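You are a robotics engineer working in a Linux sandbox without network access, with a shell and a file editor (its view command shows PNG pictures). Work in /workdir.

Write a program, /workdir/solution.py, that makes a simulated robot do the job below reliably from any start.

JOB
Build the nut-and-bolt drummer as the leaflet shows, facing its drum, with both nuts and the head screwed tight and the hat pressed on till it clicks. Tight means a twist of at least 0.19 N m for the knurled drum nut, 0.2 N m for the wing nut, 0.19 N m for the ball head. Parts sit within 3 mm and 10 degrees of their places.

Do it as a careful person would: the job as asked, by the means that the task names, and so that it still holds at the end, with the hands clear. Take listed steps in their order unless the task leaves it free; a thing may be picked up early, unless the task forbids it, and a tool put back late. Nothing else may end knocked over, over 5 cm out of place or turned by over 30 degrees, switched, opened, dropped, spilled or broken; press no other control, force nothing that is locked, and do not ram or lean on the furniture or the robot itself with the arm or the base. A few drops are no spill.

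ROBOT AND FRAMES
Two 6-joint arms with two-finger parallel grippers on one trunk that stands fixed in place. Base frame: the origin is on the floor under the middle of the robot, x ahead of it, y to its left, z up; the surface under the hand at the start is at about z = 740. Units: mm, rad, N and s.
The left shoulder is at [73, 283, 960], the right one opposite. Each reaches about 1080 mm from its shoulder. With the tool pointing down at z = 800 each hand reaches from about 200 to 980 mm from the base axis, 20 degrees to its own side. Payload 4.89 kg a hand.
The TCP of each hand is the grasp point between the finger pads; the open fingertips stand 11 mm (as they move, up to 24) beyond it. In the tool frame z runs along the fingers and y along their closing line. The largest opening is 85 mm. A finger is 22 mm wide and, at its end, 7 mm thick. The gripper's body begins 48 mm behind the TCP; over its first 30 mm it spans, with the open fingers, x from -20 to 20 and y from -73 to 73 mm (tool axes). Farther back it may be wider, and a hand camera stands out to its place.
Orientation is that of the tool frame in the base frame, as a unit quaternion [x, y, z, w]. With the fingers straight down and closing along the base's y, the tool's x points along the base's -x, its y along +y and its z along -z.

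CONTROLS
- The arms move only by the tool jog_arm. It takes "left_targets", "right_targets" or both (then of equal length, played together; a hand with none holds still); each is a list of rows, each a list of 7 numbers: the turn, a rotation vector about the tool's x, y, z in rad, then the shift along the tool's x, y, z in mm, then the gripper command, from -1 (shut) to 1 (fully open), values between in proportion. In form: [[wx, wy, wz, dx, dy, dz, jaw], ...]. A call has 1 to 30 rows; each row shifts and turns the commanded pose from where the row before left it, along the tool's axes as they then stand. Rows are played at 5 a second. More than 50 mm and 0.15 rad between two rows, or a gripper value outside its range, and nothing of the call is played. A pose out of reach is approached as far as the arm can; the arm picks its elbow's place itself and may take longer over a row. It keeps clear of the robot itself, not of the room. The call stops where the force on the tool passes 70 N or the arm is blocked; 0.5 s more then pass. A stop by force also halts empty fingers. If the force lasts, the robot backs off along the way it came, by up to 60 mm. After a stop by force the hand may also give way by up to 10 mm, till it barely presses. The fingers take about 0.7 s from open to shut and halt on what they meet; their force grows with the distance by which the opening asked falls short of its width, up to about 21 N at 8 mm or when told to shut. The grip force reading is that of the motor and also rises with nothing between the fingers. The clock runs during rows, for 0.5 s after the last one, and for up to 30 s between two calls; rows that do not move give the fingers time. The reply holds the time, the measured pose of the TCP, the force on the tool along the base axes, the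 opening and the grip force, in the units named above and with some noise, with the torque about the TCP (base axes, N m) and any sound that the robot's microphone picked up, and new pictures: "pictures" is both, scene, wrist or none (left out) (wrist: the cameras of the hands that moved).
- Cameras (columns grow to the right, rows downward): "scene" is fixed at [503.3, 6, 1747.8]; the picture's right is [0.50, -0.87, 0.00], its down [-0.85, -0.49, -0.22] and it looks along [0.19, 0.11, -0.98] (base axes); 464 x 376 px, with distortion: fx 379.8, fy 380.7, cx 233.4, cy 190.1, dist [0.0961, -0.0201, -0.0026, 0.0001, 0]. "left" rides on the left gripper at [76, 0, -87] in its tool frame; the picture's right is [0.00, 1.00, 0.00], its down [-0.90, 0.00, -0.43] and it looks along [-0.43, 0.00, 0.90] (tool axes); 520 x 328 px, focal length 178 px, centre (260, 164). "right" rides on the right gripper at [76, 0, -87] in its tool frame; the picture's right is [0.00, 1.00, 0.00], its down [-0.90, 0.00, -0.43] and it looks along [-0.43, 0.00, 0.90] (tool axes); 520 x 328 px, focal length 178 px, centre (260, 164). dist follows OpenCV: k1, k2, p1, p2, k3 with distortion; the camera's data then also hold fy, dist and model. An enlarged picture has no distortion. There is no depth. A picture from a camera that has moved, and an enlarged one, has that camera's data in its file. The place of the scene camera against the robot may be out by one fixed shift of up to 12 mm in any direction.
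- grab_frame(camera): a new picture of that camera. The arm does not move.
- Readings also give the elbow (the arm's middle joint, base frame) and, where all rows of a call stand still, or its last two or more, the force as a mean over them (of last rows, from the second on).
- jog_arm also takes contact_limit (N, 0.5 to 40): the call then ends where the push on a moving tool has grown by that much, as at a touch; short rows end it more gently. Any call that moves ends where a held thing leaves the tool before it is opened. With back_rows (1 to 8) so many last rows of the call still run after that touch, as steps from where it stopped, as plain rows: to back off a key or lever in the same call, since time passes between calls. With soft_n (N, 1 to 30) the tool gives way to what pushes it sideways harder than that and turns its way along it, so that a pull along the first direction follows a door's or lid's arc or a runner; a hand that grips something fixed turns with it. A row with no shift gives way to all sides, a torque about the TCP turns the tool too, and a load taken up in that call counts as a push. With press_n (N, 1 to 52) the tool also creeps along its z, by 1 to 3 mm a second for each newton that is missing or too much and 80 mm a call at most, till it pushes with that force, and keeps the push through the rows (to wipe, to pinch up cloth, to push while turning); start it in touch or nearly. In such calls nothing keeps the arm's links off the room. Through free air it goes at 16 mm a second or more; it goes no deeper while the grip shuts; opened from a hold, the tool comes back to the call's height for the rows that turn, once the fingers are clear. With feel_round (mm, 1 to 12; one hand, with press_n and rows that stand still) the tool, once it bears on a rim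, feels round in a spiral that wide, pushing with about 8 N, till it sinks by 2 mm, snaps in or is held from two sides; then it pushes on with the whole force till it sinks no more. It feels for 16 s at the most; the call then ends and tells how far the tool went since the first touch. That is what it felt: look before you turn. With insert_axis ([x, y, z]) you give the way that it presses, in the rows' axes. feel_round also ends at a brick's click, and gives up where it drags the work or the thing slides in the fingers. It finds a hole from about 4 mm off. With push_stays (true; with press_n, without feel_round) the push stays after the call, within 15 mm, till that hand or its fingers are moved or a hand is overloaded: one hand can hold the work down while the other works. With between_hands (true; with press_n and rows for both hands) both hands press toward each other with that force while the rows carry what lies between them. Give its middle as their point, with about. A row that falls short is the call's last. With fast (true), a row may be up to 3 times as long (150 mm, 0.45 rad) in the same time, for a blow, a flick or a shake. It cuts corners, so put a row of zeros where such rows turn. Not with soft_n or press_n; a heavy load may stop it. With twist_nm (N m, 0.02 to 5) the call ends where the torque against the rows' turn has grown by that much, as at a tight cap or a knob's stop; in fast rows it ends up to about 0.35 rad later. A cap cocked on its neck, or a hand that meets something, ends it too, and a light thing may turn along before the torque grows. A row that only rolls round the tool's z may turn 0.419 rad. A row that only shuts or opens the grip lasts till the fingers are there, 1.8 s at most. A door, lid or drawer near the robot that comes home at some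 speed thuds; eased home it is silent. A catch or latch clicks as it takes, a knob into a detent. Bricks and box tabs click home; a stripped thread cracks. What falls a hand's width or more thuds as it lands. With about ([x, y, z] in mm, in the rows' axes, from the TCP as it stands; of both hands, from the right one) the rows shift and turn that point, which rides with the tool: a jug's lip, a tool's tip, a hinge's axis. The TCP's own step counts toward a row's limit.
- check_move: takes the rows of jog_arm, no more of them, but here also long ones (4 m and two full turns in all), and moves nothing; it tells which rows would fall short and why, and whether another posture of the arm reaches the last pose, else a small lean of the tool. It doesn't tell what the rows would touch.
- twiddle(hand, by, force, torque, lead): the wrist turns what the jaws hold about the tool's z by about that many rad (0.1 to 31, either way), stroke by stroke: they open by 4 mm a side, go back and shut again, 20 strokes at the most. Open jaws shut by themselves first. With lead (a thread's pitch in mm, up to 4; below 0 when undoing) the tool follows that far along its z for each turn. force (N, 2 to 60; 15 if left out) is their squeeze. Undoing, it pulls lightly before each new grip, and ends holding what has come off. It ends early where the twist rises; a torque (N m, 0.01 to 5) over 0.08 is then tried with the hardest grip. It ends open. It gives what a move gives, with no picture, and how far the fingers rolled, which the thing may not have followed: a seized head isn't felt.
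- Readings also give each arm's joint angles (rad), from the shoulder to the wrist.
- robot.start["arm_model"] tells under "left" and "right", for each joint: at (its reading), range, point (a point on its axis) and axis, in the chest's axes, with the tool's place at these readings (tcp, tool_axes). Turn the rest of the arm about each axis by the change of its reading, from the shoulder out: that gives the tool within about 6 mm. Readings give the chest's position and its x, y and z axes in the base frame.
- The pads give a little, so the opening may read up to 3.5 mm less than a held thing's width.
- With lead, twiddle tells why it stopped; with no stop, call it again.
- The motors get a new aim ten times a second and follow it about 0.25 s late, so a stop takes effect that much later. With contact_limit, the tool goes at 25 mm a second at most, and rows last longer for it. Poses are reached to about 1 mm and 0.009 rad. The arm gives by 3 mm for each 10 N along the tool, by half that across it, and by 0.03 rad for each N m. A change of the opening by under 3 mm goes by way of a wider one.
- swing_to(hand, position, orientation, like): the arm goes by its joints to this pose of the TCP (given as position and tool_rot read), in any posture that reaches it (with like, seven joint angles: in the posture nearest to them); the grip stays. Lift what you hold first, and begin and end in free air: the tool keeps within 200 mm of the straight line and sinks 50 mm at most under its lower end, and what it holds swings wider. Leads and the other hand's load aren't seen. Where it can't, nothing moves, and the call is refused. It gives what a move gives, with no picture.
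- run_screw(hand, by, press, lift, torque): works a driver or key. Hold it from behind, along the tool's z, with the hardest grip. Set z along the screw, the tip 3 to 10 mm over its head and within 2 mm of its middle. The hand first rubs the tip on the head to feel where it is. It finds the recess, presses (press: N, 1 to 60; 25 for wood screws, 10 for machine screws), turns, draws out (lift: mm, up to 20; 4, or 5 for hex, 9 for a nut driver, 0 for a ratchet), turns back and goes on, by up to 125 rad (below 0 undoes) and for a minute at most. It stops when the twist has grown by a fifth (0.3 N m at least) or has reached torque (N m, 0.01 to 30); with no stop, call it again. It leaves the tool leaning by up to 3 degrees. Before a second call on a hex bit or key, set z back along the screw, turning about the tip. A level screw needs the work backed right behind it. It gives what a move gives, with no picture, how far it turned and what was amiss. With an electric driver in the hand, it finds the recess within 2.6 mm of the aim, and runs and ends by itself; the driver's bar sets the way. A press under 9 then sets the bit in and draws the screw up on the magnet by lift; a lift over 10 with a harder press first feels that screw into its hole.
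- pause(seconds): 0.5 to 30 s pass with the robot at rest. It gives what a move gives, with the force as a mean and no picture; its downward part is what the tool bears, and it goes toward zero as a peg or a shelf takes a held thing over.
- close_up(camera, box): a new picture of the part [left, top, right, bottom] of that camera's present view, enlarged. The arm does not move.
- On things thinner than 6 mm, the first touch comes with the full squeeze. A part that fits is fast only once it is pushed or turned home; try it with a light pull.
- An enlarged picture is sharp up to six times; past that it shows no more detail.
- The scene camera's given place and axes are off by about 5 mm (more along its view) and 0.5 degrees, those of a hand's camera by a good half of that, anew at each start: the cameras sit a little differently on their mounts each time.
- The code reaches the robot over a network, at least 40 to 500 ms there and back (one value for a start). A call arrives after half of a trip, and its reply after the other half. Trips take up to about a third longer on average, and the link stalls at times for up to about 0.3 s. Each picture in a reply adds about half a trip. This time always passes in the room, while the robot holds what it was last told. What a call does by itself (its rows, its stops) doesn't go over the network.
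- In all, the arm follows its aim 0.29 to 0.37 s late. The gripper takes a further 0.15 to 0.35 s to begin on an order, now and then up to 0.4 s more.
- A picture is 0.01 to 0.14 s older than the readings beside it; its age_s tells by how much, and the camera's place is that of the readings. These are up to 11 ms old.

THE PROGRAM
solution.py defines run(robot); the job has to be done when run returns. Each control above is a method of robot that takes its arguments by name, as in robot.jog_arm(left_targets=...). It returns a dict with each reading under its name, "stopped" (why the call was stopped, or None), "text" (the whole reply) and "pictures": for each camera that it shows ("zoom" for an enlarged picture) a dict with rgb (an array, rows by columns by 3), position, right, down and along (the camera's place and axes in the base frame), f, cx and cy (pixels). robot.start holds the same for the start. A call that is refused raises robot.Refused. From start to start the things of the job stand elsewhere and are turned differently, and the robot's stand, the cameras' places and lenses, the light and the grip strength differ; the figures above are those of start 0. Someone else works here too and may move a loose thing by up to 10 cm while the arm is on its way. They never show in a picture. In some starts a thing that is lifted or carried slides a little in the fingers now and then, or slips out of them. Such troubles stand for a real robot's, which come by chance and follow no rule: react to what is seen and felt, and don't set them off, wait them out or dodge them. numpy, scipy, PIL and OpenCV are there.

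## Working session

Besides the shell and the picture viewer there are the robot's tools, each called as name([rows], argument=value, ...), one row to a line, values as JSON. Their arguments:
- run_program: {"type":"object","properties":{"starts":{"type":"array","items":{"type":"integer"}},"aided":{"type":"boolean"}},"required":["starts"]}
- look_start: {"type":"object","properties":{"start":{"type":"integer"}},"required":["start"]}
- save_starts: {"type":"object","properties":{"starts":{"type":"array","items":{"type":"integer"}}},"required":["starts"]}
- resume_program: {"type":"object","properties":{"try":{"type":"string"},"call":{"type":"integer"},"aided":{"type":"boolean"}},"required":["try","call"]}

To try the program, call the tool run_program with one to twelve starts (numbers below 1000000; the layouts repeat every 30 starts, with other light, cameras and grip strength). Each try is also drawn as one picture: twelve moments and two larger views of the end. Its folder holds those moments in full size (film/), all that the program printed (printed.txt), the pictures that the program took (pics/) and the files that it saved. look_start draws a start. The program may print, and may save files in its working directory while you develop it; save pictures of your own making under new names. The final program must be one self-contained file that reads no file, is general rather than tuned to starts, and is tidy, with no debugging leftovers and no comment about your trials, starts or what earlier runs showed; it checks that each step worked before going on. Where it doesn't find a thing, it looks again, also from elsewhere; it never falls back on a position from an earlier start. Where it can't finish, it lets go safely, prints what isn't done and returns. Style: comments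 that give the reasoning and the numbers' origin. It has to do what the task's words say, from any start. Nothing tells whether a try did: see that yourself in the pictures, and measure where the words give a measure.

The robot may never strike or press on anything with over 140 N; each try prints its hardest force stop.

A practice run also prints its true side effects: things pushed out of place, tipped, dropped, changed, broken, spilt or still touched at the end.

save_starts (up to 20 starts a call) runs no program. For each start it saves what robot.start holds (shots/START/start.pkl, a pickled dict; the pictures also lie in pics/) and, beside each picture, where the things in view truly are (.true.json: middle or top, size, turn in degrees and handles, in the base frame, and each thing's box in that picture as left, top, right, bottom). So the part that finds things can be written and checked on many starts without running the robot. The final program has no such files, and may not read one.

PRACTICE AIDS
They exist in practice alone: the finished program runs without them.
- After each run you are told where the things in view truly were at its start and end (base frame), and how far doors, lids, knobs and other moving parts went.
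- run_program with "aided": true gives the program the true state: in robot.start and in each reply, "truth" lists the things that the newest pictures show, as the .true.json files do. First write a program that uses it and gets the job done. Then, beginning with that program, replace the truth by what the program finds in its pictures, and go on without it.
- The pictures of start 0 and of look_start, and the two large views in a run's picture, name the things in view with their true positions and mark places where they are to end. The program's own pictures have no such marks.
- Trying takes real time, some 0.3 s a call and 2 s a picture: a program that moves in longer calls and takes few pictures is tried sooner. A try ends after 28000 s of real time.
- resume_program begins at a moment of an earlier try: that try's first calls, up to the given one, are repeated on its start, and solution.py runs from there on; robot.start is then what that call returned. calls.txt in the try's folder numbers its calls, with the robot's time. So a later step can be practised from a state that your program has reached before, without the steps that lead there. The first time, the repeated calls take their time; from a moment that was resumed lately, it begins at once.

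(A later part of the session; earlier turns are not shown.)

View /workdir/runs/046_start132/film.png

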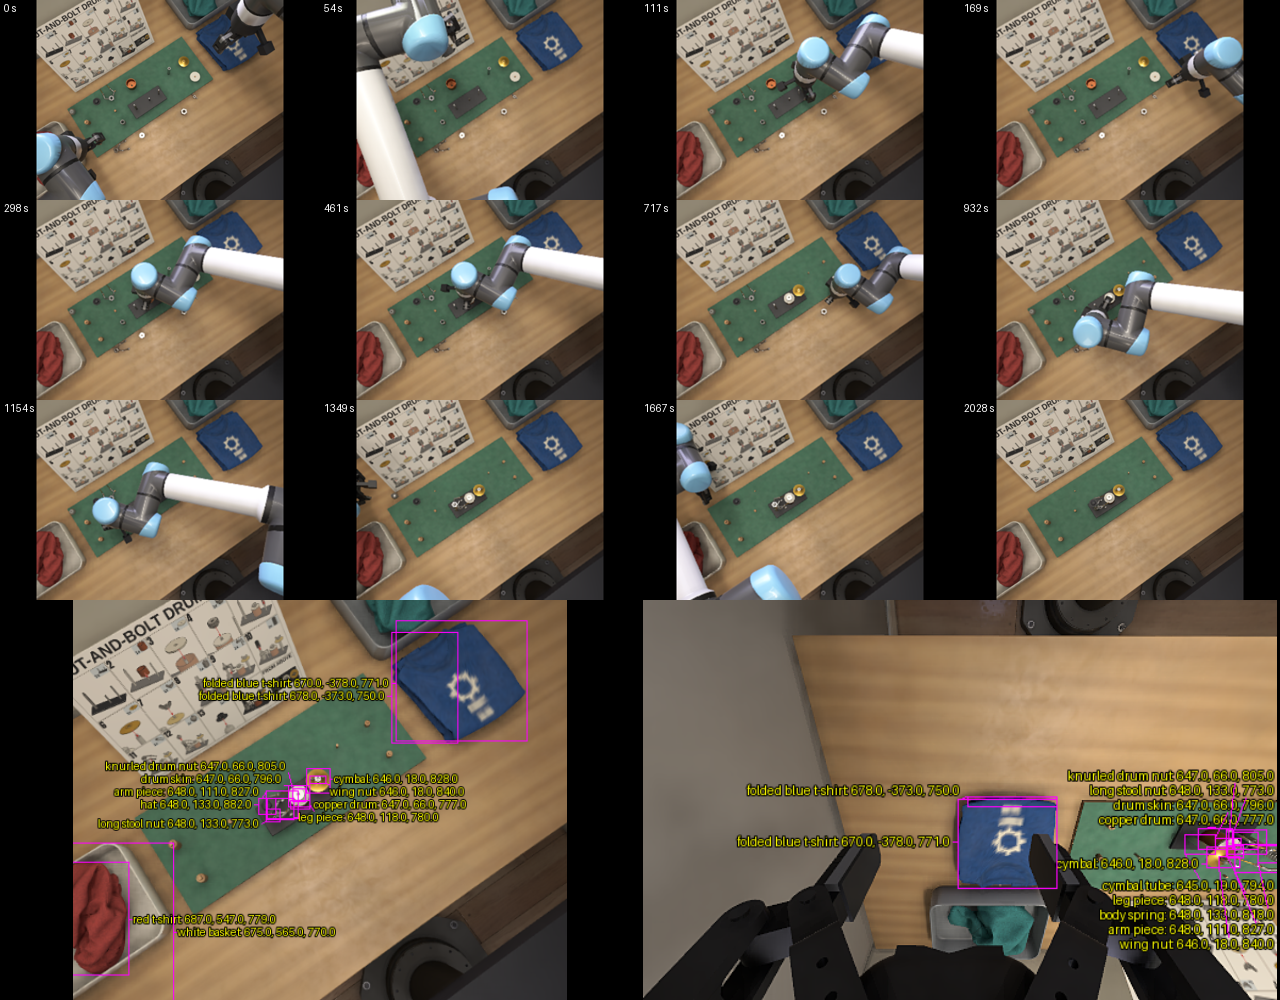

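```bash
cd /workdir && sed -n 1,60p solution.py && cat src/f_bench.py | grep -v '#DEV$'
```

```text
"""Build the nut-and-bolt drummer.

The leaflet's order is: drum, skin and knurled nut on the middle post; tube,
cymbal and wing nut on the outer post; then stool, legs, spring, arms, head and
hat on the square post, with the legs and the arms toward the drum.

The bores have about 0.4 mm of play, far less than the cameras' given places are
off. So each hand's camera is first calibrated on the drummer's base, and all
things are then measured by fitting the edges of their shapes to close-ups.
For each part the program

1. measures it anew, and plans a grasp that suits both where it lies and its post
   (a part that lies badly is first stood up on the mat);
2. carries it over, sees how it sits in the fingers and where the base now stands;
3. feels it onto its post, and screws it tight or presses it on if it needs that;
4. lets go, and measures it on its post before going on.

After any mishap the hand is emptied safely, and the part is looked for again.
"""

import itertools
from contextlib import suppress
from dataclasses import dataclass
from functools import cached_property, lru_cache, reduce
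from typing import NamedTuple

import cv2
import numpy as np
from scipy.ndimage import map_coordinates
from scipy.sparse import csr_matrix
from scipy.spatial import ConvexHull, KDTree
from scipy.spatial.distance import cdist
from scipy.spatial.transform import Rotation

# ----------------------------------------------------------------------------
# Rigid motions. A pose is a 4 x 4 matrix; lengths are in mm, angles in rad.
# ----------------------------------------------------------------------------

X, Y, Z = np.eye(3)
DEG = np.pi / 180


def unit(v):
    v = np.asarray(v, float)
    return v / (np.linalg.norm(v, axis=-1, keepdims=True) + 1e-12)


def dot(a, b):
    return np.einsum("...i,...i->...", a, b)


def pose(rotation=np.eye(3), position=(0, 0, 0)):
    T = np.eye(4)
    T[:3, :3], T[:3, 3] = rotation, position
    return T


def shift(v):
    return pose(position=v)



# ----------------------------------------------------------------------------
# The workbench: what stands where, as far as it has been seen.
# ----------------------------------------------------------------------------

TABLE = 740.0       # the table's height as given; the base, once measured, refines it
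WALL = 370.0        # mm behind the mat's middle: half the table's depth, less room for the window's frame


def chroma(rgb):
    """Red against green and blue against green, which shadows hardly change."""
    logs = np.log(rgb + 8)
    return logs[..., ::2] - logs[..., 1:2]


def find_mat(view):
    """The mat's pose, from the one green patch of its size, or None."""
    green = (chroma(view.blurred(1)) < (-0.1, 0.05)).all(2).astype(np.uint8)
    for contour in cv2.findContours(green, cv2.RETR_EXTERNAL, cv2.CHAIN_APPROX_NONE)[0]:
        border = view.ground(contour[:, 0], TABLE + MAT[2])
        centre, size, degrees = cv2.minAreaRect(border[:, :2].astype(np.float32))
        if np.allclose(sorted(size), MAT[:2], rtol=0.12):
            yaw = (degrees + 90 * (size[0] > size[1]) + 90) % 180 - 90
            return shift((*centre, TABLE + MAT[2])) @ turn(Z * yaw * DEG)
    return None


def disc(radius):
    return cv2.getStructuringElement(cv2.MORPH_ELLIPSE, (2 * radius + 1,) * 2)


class Bench:
    """The poses of the mat, the base, the leaflet and the parts, and the clutter round them."""

    def __init__(self):
        self.mat_shape, self.base_shape, self.leaflet_shape = mat_shape(), base_shape(), leaflet_shape()
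        self.mat = self.base = self.leaflet = None
        self.clutter = {}       # for each patch looked at, points on top of its large things
        self.loose = {}         # part: pose
        self.built = {}         # part: pose on the base
        self.tried = []         # tool pose and width of each grasp so far

    def floor(self, points, margin=0):
        """The height of the mat or the table under the points, with the mat grown by margin."""
        on_mat = (abs(apply(inverse(self.mat), points)[..., :2]) < np.divide(MAT[:2], 2) + margin).all(-1)
        return self.mat[2, 3] - MAT[2] * ~on_mat

    def off_the_edge(self, points, across, eye):
        """Whether edges are seen beside the mat's edge or crossing it; it bears out any that run along it."""
        x, y = (abs(apply(inverse(self.mat), points)[:, :2]) - np.divide(MAT[:2], 2)).T
        crossing = abs(dot(unit(across), self.mat[:3, (x > y).astype(int)].T)) > np.sin(18 * DEG)
        hits = (eye + (points - eye) * (self.mat[2, 3] - down - eye[2]) / (points - eye)[:, 2:] for down in (0, MAT[2]))
        return crossing | np.all([self.floor(hit, -2) == self.floor(hit, 2) for hit in hits], 0)

    def hides(self, points, eye):
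        """Whether the mat stands between the eye and points that lie low beside it."""
        top = self.mat[2, 3]
        hits = eye + (points - eye) * (top - eye[2]) / (points - eye)[:, 2:]
        return (np.maximum(points[:, 2], self.floor(points)) < top) & (self.floor(hits) == top)

    def assembly(self, but=None):
        return [(part.shape, self.base @ T) for part, T in self.built.items() if part is not but]

    def drummer(self):
        """The base with all that is on it so far."""
        return Group(self.base_shape, [(part.shape, T) for part, T in self.built.items()])

    def things(self, but=None):
        """(shape, pose) of the base and the parts."""
        return [(self.base_shape, self.base), *self.assembly(but),
                *((part.shape, T) for part, T in self.loose.items() if part is not but)]

    def relief(self, but=None):
        """The heights of everything but one part."""
        top = lattice(*(np.arange(-size / 2, size / 2, 0.7) for size in MAT[:2]), [0.0])
        for x, y, radius, height in PEGS:
            top[np.hypot(top[:, 0] - x, top[:, 1] - y) < radius, 2] = height
        wall = lattice((WALL, WALL + 1), np.arange(-800, 800, 0.7), [1000])
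        points = [apply(self.mat, top), apply(self.mat, wall), *self.clutter.values(),
                  *(apply(T, shape.skin) for shape, T in self.things(but))]
        if self.leaflet is not None:
            points.append(apply(self.leaflet @ LEAFLET_LEAN,
                                lattice(np.arange(0, 298, 1.4), np.arange(-210, 210, 0.7), [0])))
        return Relief.level(self.mat[2, 3] - MAT[2]).raised(np.vstack(points))

    def strays(self, view, centre, half):
        """Places in a patch of the bench with edges that no known thing explains.

        Large things beside the mat (baskets, shirts) are noted as clutter on the way.
        """
        axes = [np.arange(-h - 45, h + 46.0) for h in half]     # with a border, to judge sizes
        points = centre + lattice(*axes, [0])
        on_plate = (abs(apply(inverse(self.base), points)[:, :2]) < np.subtract(PLATE_HALF, 4)).all(1)
        points[:, 2] = self.floor(points) + PLATE * on_plate + 0.5

        def picture(values):
            return np.reshape(values, (len(axes[0]), len(axes[1]), -1)).astype(np.float32).squeeze()
        view.blockers += [(self.mat_shape, self.mat), *self.things()]
        if self.leaflet is not None:
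            view.blockers.append((self.leaflet_shape, self.leaflet))
        shown = cv2.erode(picture(view.shows(points)), disc(5)) > 0
        on_mat, at_mat, near_mat = (picture(self.floor(points, m) == self.mat[2, 3]) > 0 for m in (-4, 5, 25))
        rgb = cv2.remap(view.blurred(0.8), picture(view.project(points)[0]), None, cv2.INTER_LINEAR)

        # The strip round the mat shows the wood's hue in this light. Its grain is up
        # to 0.07 off that; white plastic, the next most like it, is 0.2 off.
        hues, strip = chroma(rgb), shown & near_mat & ~at_mat
        wood = np.linalg.norm(hues - np.median(hues[strip], 0), axis=2) < 0.11 if strip.any() else shown
        large = cv2.morphologyEx(picture(shown & ~at_mat & ~wood), cv2.MORPH_CLOSE, disc(3))
        large = cv2.morphologyEx(large, cv2.MORPH_OPEN, disc(28), borderValue=0)
        inward = cv2.distanceTransform(large.astype(np.uint8), cv2.DIST_L2, 3).ravel()
        # Rims are up to 60 mm high and heaps up to 120; what is seen may lie at any such height.
        foot, height = points[inward > 0], (57 + inward[inward > 0]).clip(62, 120)
        self.clutter[tuple(centre.round())] = np.vstack([
            foot + (view.eye - foot) * (1, 1, 0) * h / (view.eye[2] - foot[:, 2:]) + np.outer(height, Z)
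            for h in (0, 60)])

        gx, gy = np.gradient(np.log(rgb + DARK) @ CONTRASTS, axis=(0, 1))
        edges = (dot(gx, gx) + dot(gy, gy) > 0.09 ** 2) & shown & (on_mat | ~at_mat) \
            & (cv2.dilate(large, disc(6)) == 0)
        crowd = cv2.GaussianBlur(picture(edges), (0, 0), 10)
        peaks = (crowd == cv2.dilate(crowd, disc(12))) & (crowd > 0.08)
        return list(points[peaks.ravel() & (abs(points - centre)[:, :2] <= np.add(half, 6)).all(1)])

    def rests(self, part, T):
        """A factor, 1 where the part at T lies on the mat, the table, the base's plate or a peg."""
        corners, middle = apply(T, part.shape.corners), part.middle(T)
        sunk = (self.floor(corners, -2) - corners[:, 2]).max()
        afloat = corners[:, 2].min() - self.floors(middle, part.shape.radius)[1]
        return 1 - 0.1 * np.clip(max(sunk, afloat) - 2.5, 0, 4)

    def floors(self, place, radius):
        """The lowest and the highest level that a part within radius of place may rest on."""
        low, high = self.floor(place, -radius), self.floor(place, radius)
        x, y, _ = apply(inverse(self.mat), place)
        perches = [height for px, py, _, height in PEGS if np.hypot(x - px, y - py) < radius]
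        x, y, _ = apply(inverse(self.base), place)
        perches += [top for px, top in (FIGURE, DRUM, CYMBAL, HEAD_PEG) if np.hypot(x - px, y) < radius + 20]
        return low, high + max([PLATE * (np.abs([x, y]) < np.add(PLATE_HALF, radius)).all(), *perches])

    def matches(self, part, views, place, count, hints=()):
        """(score, pose) for the likeliest poses of the part near place, and for those hinted at."""
        def refined(T):
            T = fit(part.shape, shake(part.shape, T, views, 1.5), views)
            return support(part.shape, T, views, self.off_the_edge) * self.rests(part, T), part.righted(T)

        guesses = part.stencils.guesses(views, place, self.floors(place, part.shape.radius + 10), count)
        found = [refined(T) for T in hints] \
            + [refined(shake(part.shape, T, views, 1.5 * part.stencils.cell)) for match, T in guesses if match > 0.24]
        # A fit may get caught a little aslant or afloat, where the part really stands on the floor.
        for T in [T for score, T in found if score > CHANCE and angle(T[:3, 2], Z) < 20 * DEG]:
            foot = np.r_[part.middle(T)[:2], self.floor(part.middle(T))]
            found.append(refined(shift(foot) @ turn(swing(T[:3, 2], Z)) @ pose(T[:3, :3])))
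        return found

    def is_free(self, part, T):
        """Whether the part could be at T without sharing its room with a known thing."""
        points = apply(T, part.cloud[::4])
        return all((shape.depth(apply(inverse(other), points)) > -0.5).mean() < 0.12
                   for shape, other in self.things(but=part)
                   if np.linalg.norm(apply(other, shape.middle) - part.middle(T)) < shape.radius + part.shape.radius)
```

```bash
cd /workdir && cat src/h_scout.py | grep -v '#DEV$'
```

```text
# ----------------------------------------------------------------------------
# Looking round with the hand cameras.
# ----------------------------------------------------------------------------

BALL = sphere_points(30)
THREE_SIDES = [heading(245 * DEG, 36 * DEG), heading(115 * DEG, 36 * DEG), heading(np.pi, 3 * DEG)]
LOW_SIDES = [heading(215 * DEG, 55 * DEG), heading(145 * DEG, 55 * DEG)]    # these show heights best
# The middles of the rows of patches that are searched, along the mat's x: where the kit is laid out, and
# as far as a dropped part may roll. Each row takes in some of the mat's edge, to judge the wood's hue by.
CLOSE_ROWS, WIDE_ROWS = (-205, -35, 135), (-245, -85, 80, 240)


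class Scout:
    """Keeps the bench's picture up to date, and only one arm at a time over it."""

    def __init__(self, robot):
        self.arms = Arm(robot, "left"), Arm(robot, "right")
        self.bench, self.parts = Bench(), kit()
        self.arm = self.arms[1]
        self.calibrated = set()

    def relief(self, but=None):
        # Until the leaflet is found, the hands stay as high as they start.
        return Relief.level(TABLE + 280) if self.bench.leaflet is None else self.bench.relief(but)

    def park(self):
        self.arm.travel(shift(apply(self.arm.kinematics.mirror, PARKED)) @ DOWN, self.relief(), OPEN)

    def use(self, arm):
        if arm is not self.arm:
            self.park()
            self.arm = arm
        if self.bench.leaflet is not None and arm not in self.calibrated:
            self.calibrate()

    def face(self, target, direction, distance, yaw=None):
        """Bring the camera to a viewpoint; False if there is none."""
        relief = self.relief()
        T = self.arm.viewpoint(target, direction, distance, relief, yaw)
        if T is not None:
            self.arm.travel(T, relief, OPEN if self.arm.load is None else None)
        return T is not None

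    def get_bearings(self):
        """Find the mat, the base on it and the leaflet behind it."""
        bench = self.bench
        self.use(self.arms[0])
        for x, y in ((600, 30), (500, 250), (500, -150), (750, 100)):
            self.arm.travel(shift((x, y, TABLE + 410)) @ turn(-0.15 * Y) @ DOWN, self.relief())
            bench.mat = find_mat(self.arm.look())
            if bench.mat is not None:
                break
        else:
            raise Trouble("the mat with the kit is not to be seen")
        self.find_base()
        self.find_leaflet()
        self.calibrate()
        self.face(bench.mat[:3, 3], Z, 450)
        bench.mat[2, 3] = bench.base[2, 3]
        bench.mat = fit(bench.mat_shape, bench.mat, [self.arm.look(apply(bench.mat, 1.1 * bench.mat_shape.corners))],
                        (10, 6, 4, 4), (bench.mat, STANDING))
        self.find_leaflet()

    def find_base(self):
        bench, shape = self.bench, self.bench.drummer()
        for azimuth in (180, 130, 230):
            self.face(bench.mat[:3, 3], heading(azimuth * DEG, 20 * DEG), 440)
            view = self.arm.look(apply(bench.mat, lattice((-170, 130), (-220, 220), [0])))
            # The plate looks the same from either end; only a close fit of the posts tells them apart.
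            options = [slide(shape, bench.mat, view, 150, np.arange(first, first + 180, 4) * DEG) for first in (0, 180)]
            score, T = best((support(shape, fit(shape, shake(shape, T, [view], 6), [view]), [view]), T)
                            for T in options)
            if score > LIKELY:
                bench.base = fit(shape, T, [view], (6, 5, 4, 3, 2), (T, STANDING))
                return
        raise Trouble("the drummer's base is not to be seen")

    def find_leaflet(self):
        shape, behind = self.bench.leaflet_shape, self.bench.mat @ shift((MAT[0] / 2 + 60, 0, -MAT[2]))
        for azimuth in (180, 150, 210):
            self.face(apply(behind, shape.middle), heading(azimuth * DEG, 35 * DEG), 480)
            view = self.arm.look(apply(behind, shape.middle + 1.5 * (shape.corners - shape.middle)))
            T = slide(shape, behind, view, 140, np.arange(-30, 31) * DEG)
            T = fit(shape, T, [view], (10, 6, 4, 4), (T, STANDING))
            if support(shape, fit(shape, T, [view], (8, 6, 4, 4)), [view]) > LIKELY:
                self.bench.leaflet = T
                return
        raise Trouble("the leaflet, which the arms must keep clear of, is not to be seen")

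    def calibrate(self):
        """Learn how the camera sits on its mount, and the base's exact pose, from seven sides."""
        arm, bench = self.arm, self.bench
        wide, close = [], []
        for azimuth, tilt, distance, yaw in ((180, 15, 260, 0), (0, 0, 190, 100), (90, 38, 200, 40), (0, 0, 170, 0),
                                             (270, 38, 200, -40), (0, 0, 190, -100), (180, 40, 210, 0)):
            if self.face(apply(bench.base, 70 * Z), heading(azimuth * DEG, tilt * DEG), distance, yaw * DEG):
                wide.append(arm.look(apply(bench.base, lattice((-95, 95), (-50, 50), (0, 60))), bench.assembly()))
                close += [arm.look(apply(bench.base, [(x, 0, top - 10)]), bench.assembly())
                          for x, top in (FIGURE, CYMBAL)]
        # The plate's lone edges can't be mistaken for each other, so it leads the way.
        T, correction = fit_camera(plate(Shape(2.0, 2.0)), bench.base, wide, arm.correction, (12, 12, 8, 8, 5, 3, 2))
        T, correction = fit_camera(bench.base_shape, T, wide + close, correction,
                                   (2, 1.5, 1, 1, 0.7, 0.7, 0.5, 0.5, 0.4))
        if len(wide) < 4 or support(bench.base_shape, T, close) < LIKELY:
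            raise Trouble(f"the {arm.side} camera could not be calibrated")
        arm.correction, bench.base = correction, T
        self.calibrated.add(arm)

    def photograph(self, places, radius, distance):
        """For each of some places that lie close together, views from three sides."""
        blockers = [(self.bench, np.eye(4))]
        views = [[self.arm.look(place + radius * BALL, blockers) for place in places]
                 for direction in THREE_SIDES if self.face(np.mean(places, 0), direction, distance)]
        if not views:
            raise Mishap(f"the {self.arm.side} camera can't get near")
        return list(zip(*views))

    def nearer_arm(self, place):
        """The arm to look at a place with; the one in use is kept while it reaches well."""
        reach = [np.hypot(*(apply(arm.kinematics.mirror, place) - arm.kinematics.pivot)[:2]) for arm in self.arms]
        return self.arm if reach[self.arms.index(self.arm)] < 780 else self.arms[int(np.argmin(reach))]

    def survey(self, rows, near=None, lean=Z, least=LIKELY):
        """Go over the bench, or the patches near a place, and name the things not yet known."""
        bench, half = self.bench, np.array([85, 100])
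        patches = lattice((300, 100, -100, -300), rows, [0])[:, [1, 0, 2]].reshape(4, -1, 3)
        patches[1::2] = patches[1::2, ::-1]
        places = []
        for centre in apply(bench.mat, patches.reshape(-1, 3)):
            if near is not None and (abs(centre - near)[:2] > half + 115).any():
                continue
            with suppress(Mishap):      # a patch out of reach must not end the search
                self.use(self.nearer_arm(centre))
                if self.face(centre, lean, 380, 0):
                    view = self.arm.look(centre + lattice(*zip(-half - 25, half + 50), [0]))
                    places += bench.strays(view, centre, half)
        candidates = []
        while places:
            places.sort(key=lambda place: np.linalg.norm(place - self.arm.pose[:3, 3]))
            first = places[0]
            group = [place + 12 * Z for place in places if np.linalg.norm(place - first) < 150]
            places = [place for place in places if np.linalg.norm(place - first) >= 150]
            with suppress(Mishap):      # nor must a place
                candidates += self.candidates(group)
        # The best matches go first; no part can be in two places, nor two parts in one.
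        named = set()
        for score, T, part in sorted(candidates, key=lambda candidate: -candidate[0]):
            if part not in named and score > (SURE if part in bench.loose else CHANCE) and bench.is_free(part, T):
                elsewhere = np.linalg.norm(part.middle(T) - part.middle(bench.loose.get(part, T))) > 10
                if not (elsewhere and self.inspect(part)):      # it has moved only if its old place is empty
                    bench.loose[part] = T
                if score > least or self.inspect(part, None, SURE):     # a doubtful match is tried from close by
                    named.add(part)

    def candidates(self, group):
        """(score, pose, part) for all that might lie at some places close together."""
        self.use(self.nearer_arm(np.mean(group, 0)))
        for place, views in zip(group, self.photograph(group, 50, 290)):
            if not all(view.shows(place + 15 * BALL).all() for view in views):      # at the group's rim
                views, = self.photograph([place], 50, 290)
            for part in self.parts:
                if part not in self.bench.built and (matches := self.bench.matches(part, views, place, 3)):
                    yield *best(matches), part

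    def inspect(self, part, arm=None, least=LIKELY):
        """Measure a loose part from close by; forget its pose if it is no longer there."""
        last = self.bench.loose[part]
        self.use(arm or self.nearer_arm(part.middle(last)))
        views, = self.photograph([part.middle(last)], part.shape.radius + 12, 210)
        score, T = best(self.bench.matches(part, views, part.middle(last), 8, [last]))
        del self.bench.loose[part]
        if score > least and self.bench.is_free(part, T):
            self.bench.loose[part] = T
        return part in self.bench.loose

    def look_at(self, part, T):
        return [self.arm.look(part.middle(T) + (part.shape.radius + 8) * BALL, self.bench.things(but=part))]

    def look_at_base(self, part, T):
        """A view of the whole base and a sharper one of the part's post, with the part at T in the way."""
        bench, (x, top) = self.bench, part.post
        blockers = [*bench.assembly(but=part), (part.shape, T)]
        return [self.arm.look(apply(bench.base, points), blockers)
                for points in (1.1 * bench.base_shape.corners, lattice((x - 25, x + 25), (-25, 25), (PLATE, top)))]

    def track_base(self, views):
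        """Follow the base, which stands loose and creeps as it is worked on."""
        bench, shape = self.bench, self.bench.base_shape
        matches = []
        for reach in (0, 4):
            T = shake(shape, bench.base, views, reach) if reach else bench.base
            T = fit(shape, T, views, (2, 1.5, 1, 1), (bench.base, STANDING))
            # Its long straight edges match others by chance, so a move needs the more support.
            matches.append((support(shape, T, views) - 0.01 * reach, T))
            if matches[-1][0] > SURE:
                break
        score, T = best(matches)
        if score < FAINT:
            self.find_base()
            raise Mishap("the base wasn't where it had stood")
        bench.base = T

    def find_on_post(self, part):
        """Measure a part that should be on its post, and return how far it is over its seat."""
        bench = self.bench
        guess, close, wide = bench.built[part], [], []
        for side in LOW_SIDES:
            if self.face(part.middle(bench.base @ guess), side, 200):
                close += self.look_at(part, bench.base @ guess)
                wide += self.look_at_base(part, bench.base @ guess)
        if not close:
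            raise Mishap(f"the {self.arm.side} camera can't get near")
        self.track_base(wide)
        for view in wide:
            view.blockers[-1] = bench.base_shape, bench.base
        # If it isn't where it was left, it may have stuck anywhere along the post.
        for views, lifts in ((close, (0, 3, -3)), (wide, np.arange(0, part.reach + 3, 3) + part.seat - guess[2, 3])):
            options = [fit(part.shape, shake(part.shape, T, views, 2.5), views, prior=(T, ON_A_POST))
                       for T in (shift(lift * Z) @ bench.base @ guess for lift in lifts)]
            score, T = best((support(part.shape, T, views), T) for T in options)
            x, y, z = (inverse(bench.base) @ T)[:3, 3]
            if score > LIKELY and np.hypot(x - part.post[0], y) < 4.5:
                bench.built[part] = inverse(bench.base) @ T
                return z - part.seat
        del bench.built[part]
        raise Mishap("it isn't on its post")
```

```bash
cd /workdir && cat src/j_build.py | grep -v '#DEV$'; grep -n -i -E "open\(|pickle|\blog\(|trial|earlier run|start [0-9]|truth|DEV|TODO" solution.py
```

```text
# ----------------------------------------------------------------------------
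# The job, step by step.
# ----------------------------------------------------------------------------

ATTEMPTS = 12       # goes at one part, those that only turn it over included
SEATED = 1.6        # mm over its seat: half the job's 3 mm, and three times the error of the measurement


class Builder(Scout):

    def __init__(self, robot):
        super().__init__(robot)
        self.to_do = list(self.parts)

    def build(self):
        self.get_bearings()
        for _ in range(2):      # a part that was overlooked could be knocked by the hands
            if len(self.bench.loose) < len(self.parts):
                with suppress(Mishap):
                    self.survey(CLOSE_ROWS)
        while self.to_do:
            findings = self.install(self.to_do[0])
            print(f"{self.to_do.pop(0).name}: in place ({findings})")

    def install(self, part):
        """Put one part in its place, and return what shows that it is there."""
        for arm in self.arms:
            arm.clicked = False
        for attempt in range(ATTEMPTS):
            try:
                if part not in self.bench.built:
                    plan = self.prepare(part, change_hands=attempt % 4 == 3)
                    if not (plan.scrapes and part.thin and self.shove_to_edge(part)):
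                        Handling(self, part, plan).perform()
                if part in self.bench.built:
                    return self.finish(part)
            except Mishap as mishap:
                print(f"{part.name}: {mishap}; looking again")
        raise Trouble(f"the {part.name} could not be put in place")

    def prepare(self, part, change_hands):
        """Find the part, bring the handier arm to it and plan the grasp."""
        bench, near = self.bench, self.arm.pose[:3, 3]
        least = LIKELY
        # The search starts nearby, then covers the bench: from above, and aslant from either side.
        for search, lean in enumerate((Z, Z, heading(230 * DEG, 22 * DEG), heading(130 * DEG, 22 * DEG), None)):
            if part in bench.loose:
                near = part.middle(bench.loose[part])
                plans = [(plan.cost + (-1 if change_hands else 0.5) * (arm is not self.arm), arm.side, arm)
                         for arm in self.arms if (plan := plan_grasp(arm, bench, part))]
                if self.inspect(part, min(plans)[2] if plans else None, least):
                    break
            if lean is None:
                raise Trouble(f"the {part.name} is nowhere to be seen")
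            if search == 2:     # it may have been taken for another part, or lie in poor light
                bench.loose.clear()
                least = (LIKELY + FAINT) / 2
            if search == 0:
                self.survey(CLOSE_ROWS, near)
            else:
                self.survey(WIDE_ROWS, lean=lean, least=least)
        plan = plan_grasp(self.arm, bench, part)
        if plan is None:
            raise Mishap(f"the {self.arm.side} hand can't get hold of it")
        return plan

    def shove_to_edge(self, part):
        """Push a part that is too flat to pinch till it leans on the mat's edge; False if there is no way."""
        arm, bench, opening = self.arm, self.bench, 20
        relief, lying, radius = bench.relief(but=part), bench.loose[part], part.shape.radius
        start = np.r_[lying[:2, 3], bench.floor(lying[:3, 3])]
        # With its middle 14 mm past the edge it still leans, and a finger fits beside the mat.
        ends = apply(bench.mat, lattice((-MAT[0] / 2 - 14, MAT[0] / 2 + 14), np.arange(-270, 271, 20), [0]))
        ends = sorted(ends[relief.height(ends, 40) < start[2] + 1], key=lambda end: np.linalg.norm(end - start))
        for end, flip in itertools.product(ends, (0, np.pi)):
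            way = end - start
            # The two fingers go side by side like a fork, so that the part can't swerve.
            behind = start - unit(way) * (np.sqrt(radius ** 2 - opening ** 2 / 4) + 11)
            T = shift(behind + Z * (fingertip(opening) + 1)) @ turn(Z * (np.arctan2(way[1], way[0]) + flip)) @ DOWN
            first, last = shift(-5 * unit(way)) @ T, shift(way) @ T
            if all(arm.fits(T, relief, (opening,)) for T in [first, *arm.line(first, last, 5)]) \
                    and all(relief.gap(apply(T, part.cloud)) > -2.5 for T in arm.line(lying, shift(way) @ lying, 5)):
                arm.travel(shift(BACK_OFF * Z) @ first, bench.relief(), opening)
                arm.go(first, 4, contact_limit=TOUCH)
                arm.go(last, 4, press_n=TOUCH)
                arm.go(shift(BACK_OFF * Z - 8 * unit(way)) @ last, 4)
                bench.loose[part] = shift(way - 4 * Z) @ lying
                return True
        return False

    def finish(self, part):
        """Bring a part that is on its post home, see that it sits right, and return the findings."""
        bench, height = self.bench, self.find_on_post(part)
        if part.twist:
            twist, height = self.screw(part), self.find_on_post(part)
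            if height > 3:
                raise Trouble(f"the {part.name} has seized {height:.1f} mm short of its seat")
            return f"{height:+.1f} mm from its seat, tight at {twist:.2f} N m"
        for force in SNAP_FORCES if part.snaps else (PUSH, 2 * PUSH):
            if not (self.arm.clicked if part.snaps else height < SEATED):
                height = min(self.push_home(part, force), self.find_on_post(part))
        T = bench.built[part]
        askew = max(angle(T[:3, 2], Z), angle(T[:3, 0], X) * (len(part.yaws) == 1))
        findings = f"{height:+.1f} mm from its seat, {askew / DEG:.0f} degrees askew"
        if height > 2.5 or askew > 9 * DEG:     # the job's limits, less the error of the measurement
            bench.loose[part] = bench.base @ bench.built.pop(part)
            raise Mishap(f"it sits {findings}")
        if part.snaps and not self.arm.clicked:
            raise Trouble(f"the {part.name} doesn't click")
        return findings + ", clicked" * part.snaps

    def push_home(self, part, force):
        """Press a part that hangs on its post down, with a fingertip on either side of the post.

        Returns the height over its seat at which the fingers felt it.
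        """
        arm, bench = self.arm, self.bench
        opening = 13 if part.post == FIGURE else 10
        top = part.cloud[np.hypot(*part.cloud[:, :2].T) < opening / 2 + 7, 2].max()
        tips = shift(Z * (top + fingertip(opening))) @ DOWN
        clear = shift(Z * (bench.built[part][2, 3] - part.seat + 5))
        relief = bench.relief()
        for T in sorted((bench.base @ seat_pose(part, k * np.pi / 2) @ tips for k in range(4)), key=awkwardness):
            if arm.fits(clear @ T, relief, (opening,)):
                arm.travel(shift(Z * (part.reach + part.mouth + 12)) @ T, relief, opening)
                touched = arm.go(clear @ T, 5, rest=0, contact_limit=PUSH) \
                    or arm.go(shift(-(2 + GIVE * force) * Z) @ T, 1.5, contact_limit=force)
                return (arm.pose - T)[2, 3] if touched else np.inf
        return np.inf

    def screw(self, part):
        """Run the part down its thread in strokes of the wrist, tighten it and return the twist it bore."""
        arm, bench = self.arm, self.bench
        frame, width, length, *_ = part.pinches[0]
        # The fingertips reach 8 mm past the line of touch, but stay 2.5 mm over the part's underside.
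        hold = frame @ shift(Z * (max(2.5 - frame[2, 3], -length / 2 - 8) + fingertip(width))) @ DOWN
        clear = 2 * np.hypot(*part.cloud[:, :2].T).max() + 8
        seen = bench.built[part]
        height, yaw = seen[2, 3] - part.seat, np.arctan2(seen[1, 0], seen[0, 0])
        home = (bench.base @ seat_pose(part))[:3, 3]
        snug, proofs, extra = False, 0, 0.1     # the extra twist covers the noise of its reading
        for stroke in range(30):    # 7 turns of thread, half a turn a stroke at the least, and as many to spare
            nut = bench.base @ bench.built[part]
            # The wing nut can only be taken between its wings, so every half turn.
            back = (arm.roll(bench.base @ seat_pose(part, yaw) @ hold) + ROLL) % (2 * np.pi)
            hold = hold @ turn(-Z * (back // np.pi * np.pi if part.fold else back))
            grasp = seat_pose(part, yaw) @ shift(Z * max(0, height)) @ hold
            if stroke:
                arm.spin(arm.roll(bench.base @ grasp) - arm.roll(arm.commanded), 0.41)
            else:
                arm.travel(shift(BACK_OFF * Z) @ bench.base @ grasp, bench.relief(), clear)
            self.track_base(self.look_at_base(part, nut))
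            # Each grip draws the loose base along a little; aiming toward where it stood keeps it there.
            astray = (bench.base @ seat_pose(part))[:3, 3] - home
            if arm.go(shift(-astray.clip(-0.6, 0.6)) @ bench.base @ grasp, 4, rest=0, contact_limit=PUSH):
                raise Mishap("the fingers met something on their way in")
            start = arm.roll(arm.pose)
            near = height * 2 * np.pi / PITCH < ROLL - start + 6    # this stroke ends within a turn of the seat
            arm.grip(0 if snug or near else width - 5)
            if not -4.5 < arm.opening - width < 4:
                arm.grip(clear)
                raise Mishap("the fingers don't find it on its post")
            # The stop comes 0.3 s late, so the strokes get slower toward the seat. The push
            # follows the thread, and holds the base down, which would else turn along from 0.4 N m on.
            if snug:    # the stop counts from what twist the grip has already put on the wing nut
                more = max(0.08, part.twist + extra - (float(arm.torque[2]) if part.fold else 0))
                stopped = arm.spin(1.15, 0.04, rest=0, twist_nm=more, press_n=TOUCH)
            else:
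                stopped = arm.spin(ROLL - start, 0.13 if near else 0.41, rest=0, twist_nm=SNUG, press_n=TOUCH)
            turned = arm.roll(arm.pose) - start
            height, yaw = height - turned * PITCH / (2 * np.pi), yaw - turned
            bench.built[part] = seat_pose(part, yaw) @ shift(Z * max(0, height))
            arm.grip(clear)
            proofs += bool(snug and stopped)
            if proofs == 2:     # a second, fresh grip has met the full twist as well
                return part.twist + extra
            if snug and not stopped and height < 1:     # a weak grip slips from 0.26 N m on
                extra = max(0.03, extra - 0.02)
            snug = bool(stopped) or height < -1.2
        raise Trouble(f"the {part.name} doesn't get tight")


def run(robot):
    builder = Builder(robot)
    try:
        builder.build()
        print("The drummer is built.")
    except Exception as trouble:    # whatever ended the work, the hand is still to be taken away
        print(f"Stopped: {trouble}. Not done: {', '.join(part.name for part in builder.to_do)}.")
    try:
        builder.park()
    except Trouble as trouble:
        print(f"The hand could not be taken away: {trouble}.")
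801:    gx, gy = np.gradient(np.log(rgb + DARK) @ CONTRASTS, axis=(0, 1))
1307:    logs = np.log(rgb + 8)
1413:        gx, gy = np.gradient(np.log(rgb + DARK) @ CONTRASTS, axis=(0, 1))
```

run_program(starts=[152,155,156,164,167])

```text
start 152: the program ran to its end; ended at 1464 s after 978 calls; force stops 0; side effects: none; picture: runs/047_start152/film.png
truly, at the start (base frame, mm): copper drum middle [788.0, -205.0, 769.0], turned 98.0 degrees; drum skin middle [620.0, -305.0, 764.0], turned -90.0 degrees; cymbal tube middle [700.0, -220.0, 786.0], turned -90.0 degrees; cymbal middle [705.0, -305.0, 765.0], turned -90.0 degrees; long stool nut middle [526.0, -103.0, 754.0], turned 72.0 degrees; leg piece middle [535.0, -19.0, 750.0], turned -19.0 degrees; body spring middle [777.0, 93.0, 770.0], turned -12.0 degrees; arm piece middle [778.0, 196.0, 757.0], turned 160.0 degrees; knurled drum nut middle [530.0, -255.0, 747.0], turned -121.0 degrees; wing nut middle [719.0, -137.0, 760.0], turned -104.0 degrees; ball head middle [642.0, 115.0, 767.0], turned -132.0 degrees; hat middle [555.0, 74.0, 753.0], turned 52.0 degrees; drummer base middle [645.0, -70.0, 804.0], turned -90.0 degrees; red t-shirt middle [687.0, 397.0, 779.0], its own corners (two of the hem, then the upper outer ends) [[713.0, 336.0, 745.0], [666.0, 387.0, 745.0], [699.0, 504.0, 745.0], [727.0, 421.0, 745.0]], the middle of its top edge [706.0, 413.0, 823.0], 17% lying open; green work mat middle [690.0, -70.0, 767.0], turned -90.0 degrees; folded blue t-shirt middle [670.0, -528.0, 771.0], turned -89.0 degrees
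truly, at the end (base frame, mm): copper drum middle [649.0, -82.0, 777.0], turned 54.0 degrees; drum skin middle [649.0, -81.0, 796.0], turned -134.0 degrees; cymbal tube middle [649.0, -128.0, 794.0], turned -14.0 degrees; cymbal middle [649.0, -128.0, 828.0], turned -90.0 degrees; long stool nut middle [649.0, -14.0, 773.0], turned 92.0 degrees; leg piece middle [649.0, -29.0, 780.0], turned -90.0 degrees; body spring middle [649.0, -14.0, 818.0], turned -23.0 degrees; arm piece middle [649.0, -37.0, 827.0], turned -90.0 degrees; knurled drum nut middle [649.0, -81.0, 805.0], turned -51.0 degrees; wing nut middle [649.0, -129.0, 840.0], turned -121.0 degrees; ball head middle [649.0, -14.0, 865.0], turned -116.0 degrees; hat middle [649.0, -14.0, 882.0], turned 30.0 degrees; folded blue t-shirt middle [670.0, -528.0, 771.0], turned -89.0 degrees; red t-shirt middle [687.0, 397.0, 779.0], its own corners (two of the hem, then the upper outer ends) [[713.0, 336.0, 745.0], [666.0, 387.0, 745.0], [699.0, 504.0, 745.0], [727.0, 421.0, 745.0]], the middle of its top edge [706.0, 413.0, 823.0], 17% lying open; white basket middle [675.0, 415.0, 770.0], turned -90.0 degrees; folded blue t-shirt middle [679.0, -523.0, 750.0], turned -91.0 degrees
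copper drum: in place (+0.1 mm from its seat, 0 degrees askew)
drum skin: in place (-0.2 mm from its seat, 0 degrees askew)
knurled drum nut: in place (+0.1 mm from its seat, tight at 0.29 N m)
cymbal tube: in place (-0.1 mm from its seat, 0 degrees askew)
cymbal: in place (+0.4 mm from its seat, 0 degrees askew)
wing nut: in place (-0.0 mm from its seat, tight at 0.30 N m)
long stool nut: in place (-0.0 mm from its seat, 0 degrees askew)
leg piece: in place (-0.2 mm from its seat, 3 degrees askew)
body spring: in place (+0.3 mm from its seat, 1 degrees askew)
arm piece: in place (+0.3 mm from its seat, 1 degrees askew)
ball head: in place (-0.3 mm from its seat, tight at 0.29 N m)
hat: in place (+0.8 mm from its seat, 0 degrees askew, clicked)
The drummer is built.

start 155: the program ran to its end; ended at 1880 s after 991 calls; force stops 0; side effects: none; picture: runs/047_start155/film.png
truly, at the start (base frame, mm): copper drum middle [599.0, -143.0, 764.0], turned -30.0 degrees; drum skin middle [670.0, -255.0, 764.0], turned -90.0 degrees; cymbal tube middle [750.0, -170.0, 786.0], turned -90.0 degrees; cymbal middle [755.0, -255.0, 765.0], turned -90.0 degrees; long stool nut middle [793.0, 123.0, 765.0], turned 168.0 degrees; leg piece middle [848.0, 196.0, 759.0], turned 128.0 degrees; body spring middle [701.0, 153.0, 770.0], turned 142.0 degrees; arm piece middle [760.0, 213.0, 775.0], turned -90.0 degrees; knurled drum nut middle [604.0, 109.0, 752.0], turned -92.0 degrees; wing nut middle [818.0, 46.0, 760.0], turned -99.0 degrees; ball head middle [622.0, 178.0, 767.0], turned 152.0 degrees; hat middle [618.0, -62.0, 758.0], turned 170.0 degrees; drummer base middle [695.0, -20.0, 804.0], turned -90.0 degrees; green work mat middle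 [740.0, -20.0, 767.0], turned -90.0 degrees; folded blue t-shirt middle [720.0, -478.0, 771.0], turned -89.0 degrees; red t-shirt middle [737.0, 447.0, 779.0], its own corners (two of the hem, then the upper outer ends) [[763.0, 387.0, 745.0], [716.0, 437.0, 745.0], [749.0, 554.0, 745.0], [777.0, 471.0, 745.0]], the middle of its top edge [756.0, 463.0, 823.0], 17% lying open
truly, at the end (base frame, mm): copper drum middle [695.0, -32.0, 777.0], turned -118.0 degrees; drum skin middle [695.0, -32.0, 796.0], turned -135.0 degrees; cymbal tube middle [696.0, -80.0, 794.0], turned -135.0 degrees; cymbal middle [696.0, -80.0, 828.0], turned -90.0 degrees; long stool nut middle [696.0, 35.0, 773.0], turned 151.0 degrees; leg piece middle [695.0, 20.0, 780.0], turned -90.0 degrees; body spring middle [695.0, 36.0, 818.0], turned 138.0 degrees; arm piece middle [695.0, 13.0, 827.0], turned -91.0 degrees; knurled drum nut middle [695.0, -32.0, 805.0], turned -48.0 degrees; wing nut middle [695.0, -80.0, 840.0], turned -168.0 degrees; ball head middle [695.0, 35.0, 865.0], turned 177.0 degrees; hat middle [695.0, 35.0, 882.0], turned 150.0 degrees; folded blue t-shirt middle [720.0, -478.0, 771.0], turned -89.0 degrees; red t-shirt middle [737.0, 447.0, 779.0], its own corners (two of the hem, then the upper outer ends) [[763.0, 387.0, 745.0], [716.0, 437.0, 745.0], [749.0, 554.0, 745.0], [777.0, 471.0, 745.0]], the middle of its top edge [756.0, 463.0, 823.0], 17% lying open; white basket middle [725.0, 465.0, 770.0], turned -90.0 degrees; folded blue t-shirt middle [728.0, -473.0, 750.0], turned -91.0 degrees
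copper drum: in place (+0.3 mm from its seat, 0 degrees askew)
drum skin: in place (+0.4 mm from its seat, 0 degrees askew)
knurled drum nut: in place (-0.0 mm from its seat, tight at 0.29 N m)
cymbal tube: in place (+0.3 mm from its seat, 0 degrees askew)
cymbal: in place (+0.7 mm from its seat, 0 degrees askew)
wing nut: in place (-0.2 mm from its seat, tight at 0.30 N m)
long stool nut: in place (+0.0 mm from its seat, 0 degrees askew)
leg piece: in place (+0.4 mm from its seat, 3 degrees askew)
body spring: in place (+0.0 mm from its seat, 1 degrees askew)
arm piece: in place (+0.4 mm from its seat, 2 degrees askew)
ball head: in place (-0.4 mm from its seat, tight at 0.29 N m)
hat: in place (+0.5 mm from its seat, 0 degrees askew, clicked)
The drummer is built.

start 156: the program ran to its end; ended at 1723 s after 984 calls; force stops 0; side effects: none; picture: runs/047_start156/film.png
truly, at the start (base frame, mm): copper drum middle [807.0, 4.0, 769.0], turned 136.0 degrees; drum skin middle [670.0, -205.0, 764.0], turned -90.0 degrees; cymbal tube middle [750.0, -120.0, 786.0], turned -90.0 degrees; cymbal middle [755.0, -205.0, 765.0], turned -90.0 degrees; long stool nut middle [841.0, 292.0, 765.0], turned 19.0 degrees; leg piece middle [595.0, 10.0, 753.0], turned 162.0 degrees; body spring middle [739.0, 268.0, 770.0], turned 124.0 degrees; arm piece middle [571.0, 171.0, 746.0], turned 176.0 degrees; knurled drum nut middle [659.0, 172.0, 758.0], turned 169.0 degrees; wing nut middle [831.0, 182.0, 760.0], turned -20.0 degrees; ball head middle [889.0, -60.0, 752.0], turned 111.0 degrees; hat middle [860.0, -147.0, 758.0], turned 70.0 degrees; red t-shirt middle [737.0, 497.0, 779.0], its own corners (two of the hem, then the upper outer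 ends) [[763.0, 436.0, 745.0], [716.0, 487.0, 745.0], [749.0, 604.0, 745.0], [778.0, 521.0, 745.0]], the middle of its top edge [756.0, 512.0, 823.0], 17% lying open; white basket middle [725.0, 515.0, 770.0], turned -90.0 degrees; drummer base middle [695.0, 30.0, 804.0], turned -90.0 degrees; green work mat middle [740.0, 30.0, 767.0], turned -90.0 degrees
truly, at the end (base frame, mm): copper drum middle [696.0, 17.0, 777.0], turned 90.0 degrees; drum skin middle [696.0, 17.0, 796.0], turned -135.0 degrees; cymbal tube middle [696.0, -30.0, 794.0], turned -136.0 degrees; cymbal middle [695.0, -31.0, 828.0], turned 180.0 degrees; long stool nut middle [696.0, 85.0, 773.0], turned 30.0 degrees; leg piece middle [696.0, 69.0, 780.0], turned -91.0 degrees; body spring middle [696.0, 84.0, 818.0], turned 113.0 degrees; arm piece middle [696.0, 62.0, 827.0], turned -91.0 degrees; knurled drum nut middle [696.0, 17.0, 805.0], turned -160.0 degrees; wing nut middle [696.0, -31.0, 840.0], turned 15.0 degrees; ball head middle [696.0, 84.0, 865.0], turned 58.0 degrees; hat middle [696.0, 84.0, 882.0], turned 90.0 degrees; folded blue t-shirt middle [720.0, -428.0, 771.0], turned -89.0 degrees; red t-shirt middle [737.0, 497.0, 779.0], its own corners (two of the hem, then the upper outer ends) [[763.0, 436.0, 745.0], [716.0, 487.0, 745.0], [749.0, 604.0, 745.0], [778.0, 521.0, 745.0]], the middle of its top edge [756.0, 512.0, 823.0], 17% lying open; white basket middle [725.0, 515.0, 770.0], turned -90.0 degrees; folded blue t-shirt middle [728.0, -423.0, 750.0], turned -91.0 degrees
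copper drum: in place (-0.3 mm from its seat, 0 degrees askew)
drum skin: in place (-0.3 mm from its seat, 0 degrees askew)
knurled drum nut: in place (-0.0 mm from its seat, tight at 0.29 N m)
cymbal tube: in place (-0.2 mm from its seat, 0 degrees askew)
cymbal: in place (+0.3 mm from its seat, 0 degrees askew)
wing nut: in place (-0.3 mm from its seat, tight at 0.30 N m)
long stool nut: in place (+0.0 mm from its seat, 0 degrees askew)
leg piece: in place (+0.1 mm from its seat, 3 degrees askew)
body spring: in place (-0.0 mm from its seat, 0 degrees askew)
arm piece: in place (+0.1 mm from its seat, 6 degrees askew)
ball head: in place (-0.3 mm from its seat, tight at 0.29 N m)
hat: in place (+0.6 mm from its seat, 0 degrees askew, clicked)
The drummer is built.

start 164: the program ran to its end; ended at 1464 s after 997 calls; force stops 0; side effects: none; picture: runs/047_start164/film.png
truly, at the start (base frame, mm): copper drum middle [489.0, -142.0, 758.0], turned 59.0 degrees; drum skin middle [570.0, -255.0, 764.0], turned -90.0 degrees; cymbal tube middle [650.0, -170.0, 786.0], turned -90.0 degrees; cymbal middle [655.0, -255.0, 765.0], turned -90.0 degrees; long stool nut middle [492.0, 154.0, 754.0], turned -95.0 degrees; leg piece middle [523.0, 264.0, 753.0], turned -161.0 degrees; body spring middle [495.0, 58.0, 749.0], turned 76.0 degrees; arm piece middle [651.0, 127.0, 757.0], turned -167.0 degrees; knurled drum nut middle [475.0, 35.0, 747.0], turned 59.0 degrees; wing nut middle [658.0, -118.0, 760.0], turned 69.0 degrees; ball head middle [756.0, -6.0, 767.0], turned 90.0 degrees; hat middle [728.0, -270.0, 758.0], turned -14.0 degrees; folded blue t-shirt middle [620.0, -478.0, 771.0], turned -89.0 degrees; folded blue t-shirt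 middle [628.0, -473.0, 750.0], turned -91.0 degrees; drummer base middle [595.0, -20.0, 804.0], turned -90.0 degrees; green work mat middle [640.0, -20.0, 767.0], turned -90.0 degrees
truly, at the end (base frame, mm): copper drum middle [595.0, -34.0, 777.0], turned 14.0 degrees; drum skin middle [595.0, -35.0, 796.0], turned -137.0 degrees; cymbal tube middle [595.0, -83.0, 794.0], turned -15.0 degrees; cymbal middle [594.0, -82.0, 828.0], turned -150.0 degrees; long stool nut middle [596.0, 32.0, 773.0], turned -90.0 degrees; leg piece middle [595.0, 17.0, 780.0], turned -91.0 degrees; body spring middle [596.0, 32.0, 818.0], turned 124.0 degrees; arm piece middle [595.0, 10.0, 827.0], turned -91.0 degrees; knurled drum nut middle [595.0, -35.0, 805.0], turned 31.0 degrees; wing nut middle [595.0, -83.0, 840.0], turned 9.0 degrees; ball head middle [595.0, 32.0, 865.0], turned 112.0 degrees; hat middle [595.0, 32.0, 882.0], turned -30.0 degrees; folded blue t-shirt middle [620.0, -478.0, 771.0], turned -89.0 degrees; red t-shirt middle [637.0, 447.0, 779.0], its own corners (two of the hem, then the upper outer ends) [[663.0, 386.0, 745.0], [616.0, 437.0, 745.0], [649.0, 554.0, 745.0], [677.0, 471.0, 745.0]], the middle of its top edge [656.0, 463.0, 823.0], 17% lying open; white basket middle [625.0, 465.0, 770.0], turned -90.0 degrees; folded blue t-shirt middle [628.0, -473.0, 750.0], turned -91.0 degrees
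copper drum: in place (-0.2 mm from its seat, 0 degrees askew)
drum skin: in place (-0.2 mm from its seat, 0 degrees askew)
knurled drum nut: in place (-0.3 mm from its seat, tight at 0.29 N m)
cymbal tube: in place (-0.4 mm from its seat, 0 degrees askew)
cymbal: in place (+0.0 mm from its seat, 1 degrees askew)
wing nut: in place (-0.5 mm from its seat, tight at 0.30 N m)
long stool nut: in place (-0.4 mm from its seat, 0 degrees askew)
leg piece: in place (-0.0 mm from its seat, 3 degrees askew)
body spring: in place (-0.6 mm from its seat, 1 degrees askew)
arm piece: in place (-0.0 mm from its seat, 6 degrees askew)
ball head: in place (-0.5 mm from its seat, tight at 0.29 N m)
hat: in place (+0.5 mm from its seat, 0 degrees askew, clicked)
The drummer is built.

start 167: the program ran to its end; ended at 1922 s after 1209 calls; force stops 0; side effects: none; picture: runs/047_start167/film.png
truly, at the start (base frame, mm): copper drum middle [720.0, 68.0, 769.0], turned -87.0 degrees; drum skin middle [570.0, -105.0, 764.0], turned -90.0 degrees; cymbal tube middle [650.0, -20.0, 786.0], turned -90.0 degrees; cymbal middle [655.0, -105.0, 765.0], turned -90.0 degrees; long stool nut middle [486.0, 101.0, 752.0], turned 100.0 degrees; leg piece middle [540.0, 327.0, 759.0], turned 57.0 degrees; body spring middle [482.0, 261.0, 749.0], turned 95.0 degrees; arm piece middle [736.0, 320.0, 756.0], turned 36.0 degrees; knurled drum nut middle [486.0, 2.0, 747.0], turned 88.0 degrees; wing nut middle [751.0, -53.0, 760.0], turned 76.0 degrees; ball head middle [755.0, -107.0, 767.0], turned 102.0 degrees; hat middle [735.0, 213.0, 758.0], turned -143.0 degrees; drummer base middle [595.0, 130.0, 804.0], turned -90.0 degrees; folded blue t-shirt middle [620.0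, -328.0, 771.0], turned -89.0 degrees; green work mat middle [640.0, 130.0, 767.0], turned -90.0 degrees; folded blue t-shirt middle [628.0, -323.0, 750.0], turned -91.0 degrees
truly, at the end (base frame, mm): copper drum middle [595.0, 119.0, 777.0], turned -42.0 degrees; drum skin middle [595.0, 119.0, 796.0], turned -46.0 degrees; cymbal tube middle [595.0, 70.0, 794.0], turned -151.0 degrees; cymbal middle [595.0, 70.0, 828.0], turned -91.0 degrees; long stool nut middle [596.0, 185.0, 773.0], turned -31.0 degrees; leg piece middle [596.0, 171.0, 780.0], turned -90.0 degrees; body spring middle [596.0, 186.0, 818.0], turned 112.0 degrees; arm piece middle [595.0, 164.0, 827.0], turned -91.0 degrees; knurled drum nut middle [595.0, 119.0, 805.0], turned 121.0 degrees; wing nut middle [595.0, 71.0, 840.0], turned 25.0 degrees; ball head middle [596.0, 186.0, 865.0], turned 136.0 degrees; hat middle [596.0, 186.0, 882.0], turned -150.0 degrees; red t-shirt middle [637.0, 597.0, 779.0], its own corners (two of the hem, then the upper outer ends) [[663.0, 536.0, 745.0], [616.0, 587.0, 745.0], [649.0, 704.0, 745.0], [678.0, 621.0, 745.0]], the middle of its top edge [656.0, 612.0, 823.0], 17% lying open; folded blue t-shirt middle [620.0, -328.0, 771.0], turned -89.0 degrees; white basket middle [625.0, 615.0, 770.0], turned -90.0 degrees; folded blue t-shirt middle [628.0, -323.0, 750.0], turned -91.0 degrees
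copper drum: in place (+0.1 mm from its seat, 0 degrees askew)
drum skin: in place (-0.0 mm from its seat, 0 degrees askew)
knurled drum nut: in place (+0.1 mm from its seat, tight at 0.29 N m)
cymbal tube: in place (+0.1 mm from its seat, 0 degrees askew)
cymbal: in place (+0.4 mm from its seat, 1 degrees askew)
wing nut: in place (-0.1 mm from its seat, tight at 0.30 N m)
long stool nut: the left hand was stopped in row 10 (left hand): the held thing left the tool; looking again
long stool nut: the right hand was stopped in row 11 (right hand): the held thing left the tool; looking again
long stool nut: it isn't on its post; looking again
long stool nut: the left hand was stopped in row 10 (left hand): the held thing left the tool; looking again
long stool nut: the left hand was stopped in row 8 (left hand): the held thing left the tool; looking again
long stool nut: in place (-0.0 mm from its seat, 0 degrees askew)
leg piece: in place (+0.5 mm from its seat, 3 degrees askew)
body spring: in place (+0.2 mm from its seat, 1 degrees askew)
arm piece: the right hand was stopped in row 8 (right hand): the held thing left the tool; looking again
arm piece: in place (+0.4 mm from its seat, 3 degrees askew)
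ball head: in place (+0.0 mm from its seat, tight at 0.29 N m)
hat: in place (+0.7 mm from its seat, 0 degrees askew, clicked)
The drummer is built.
```

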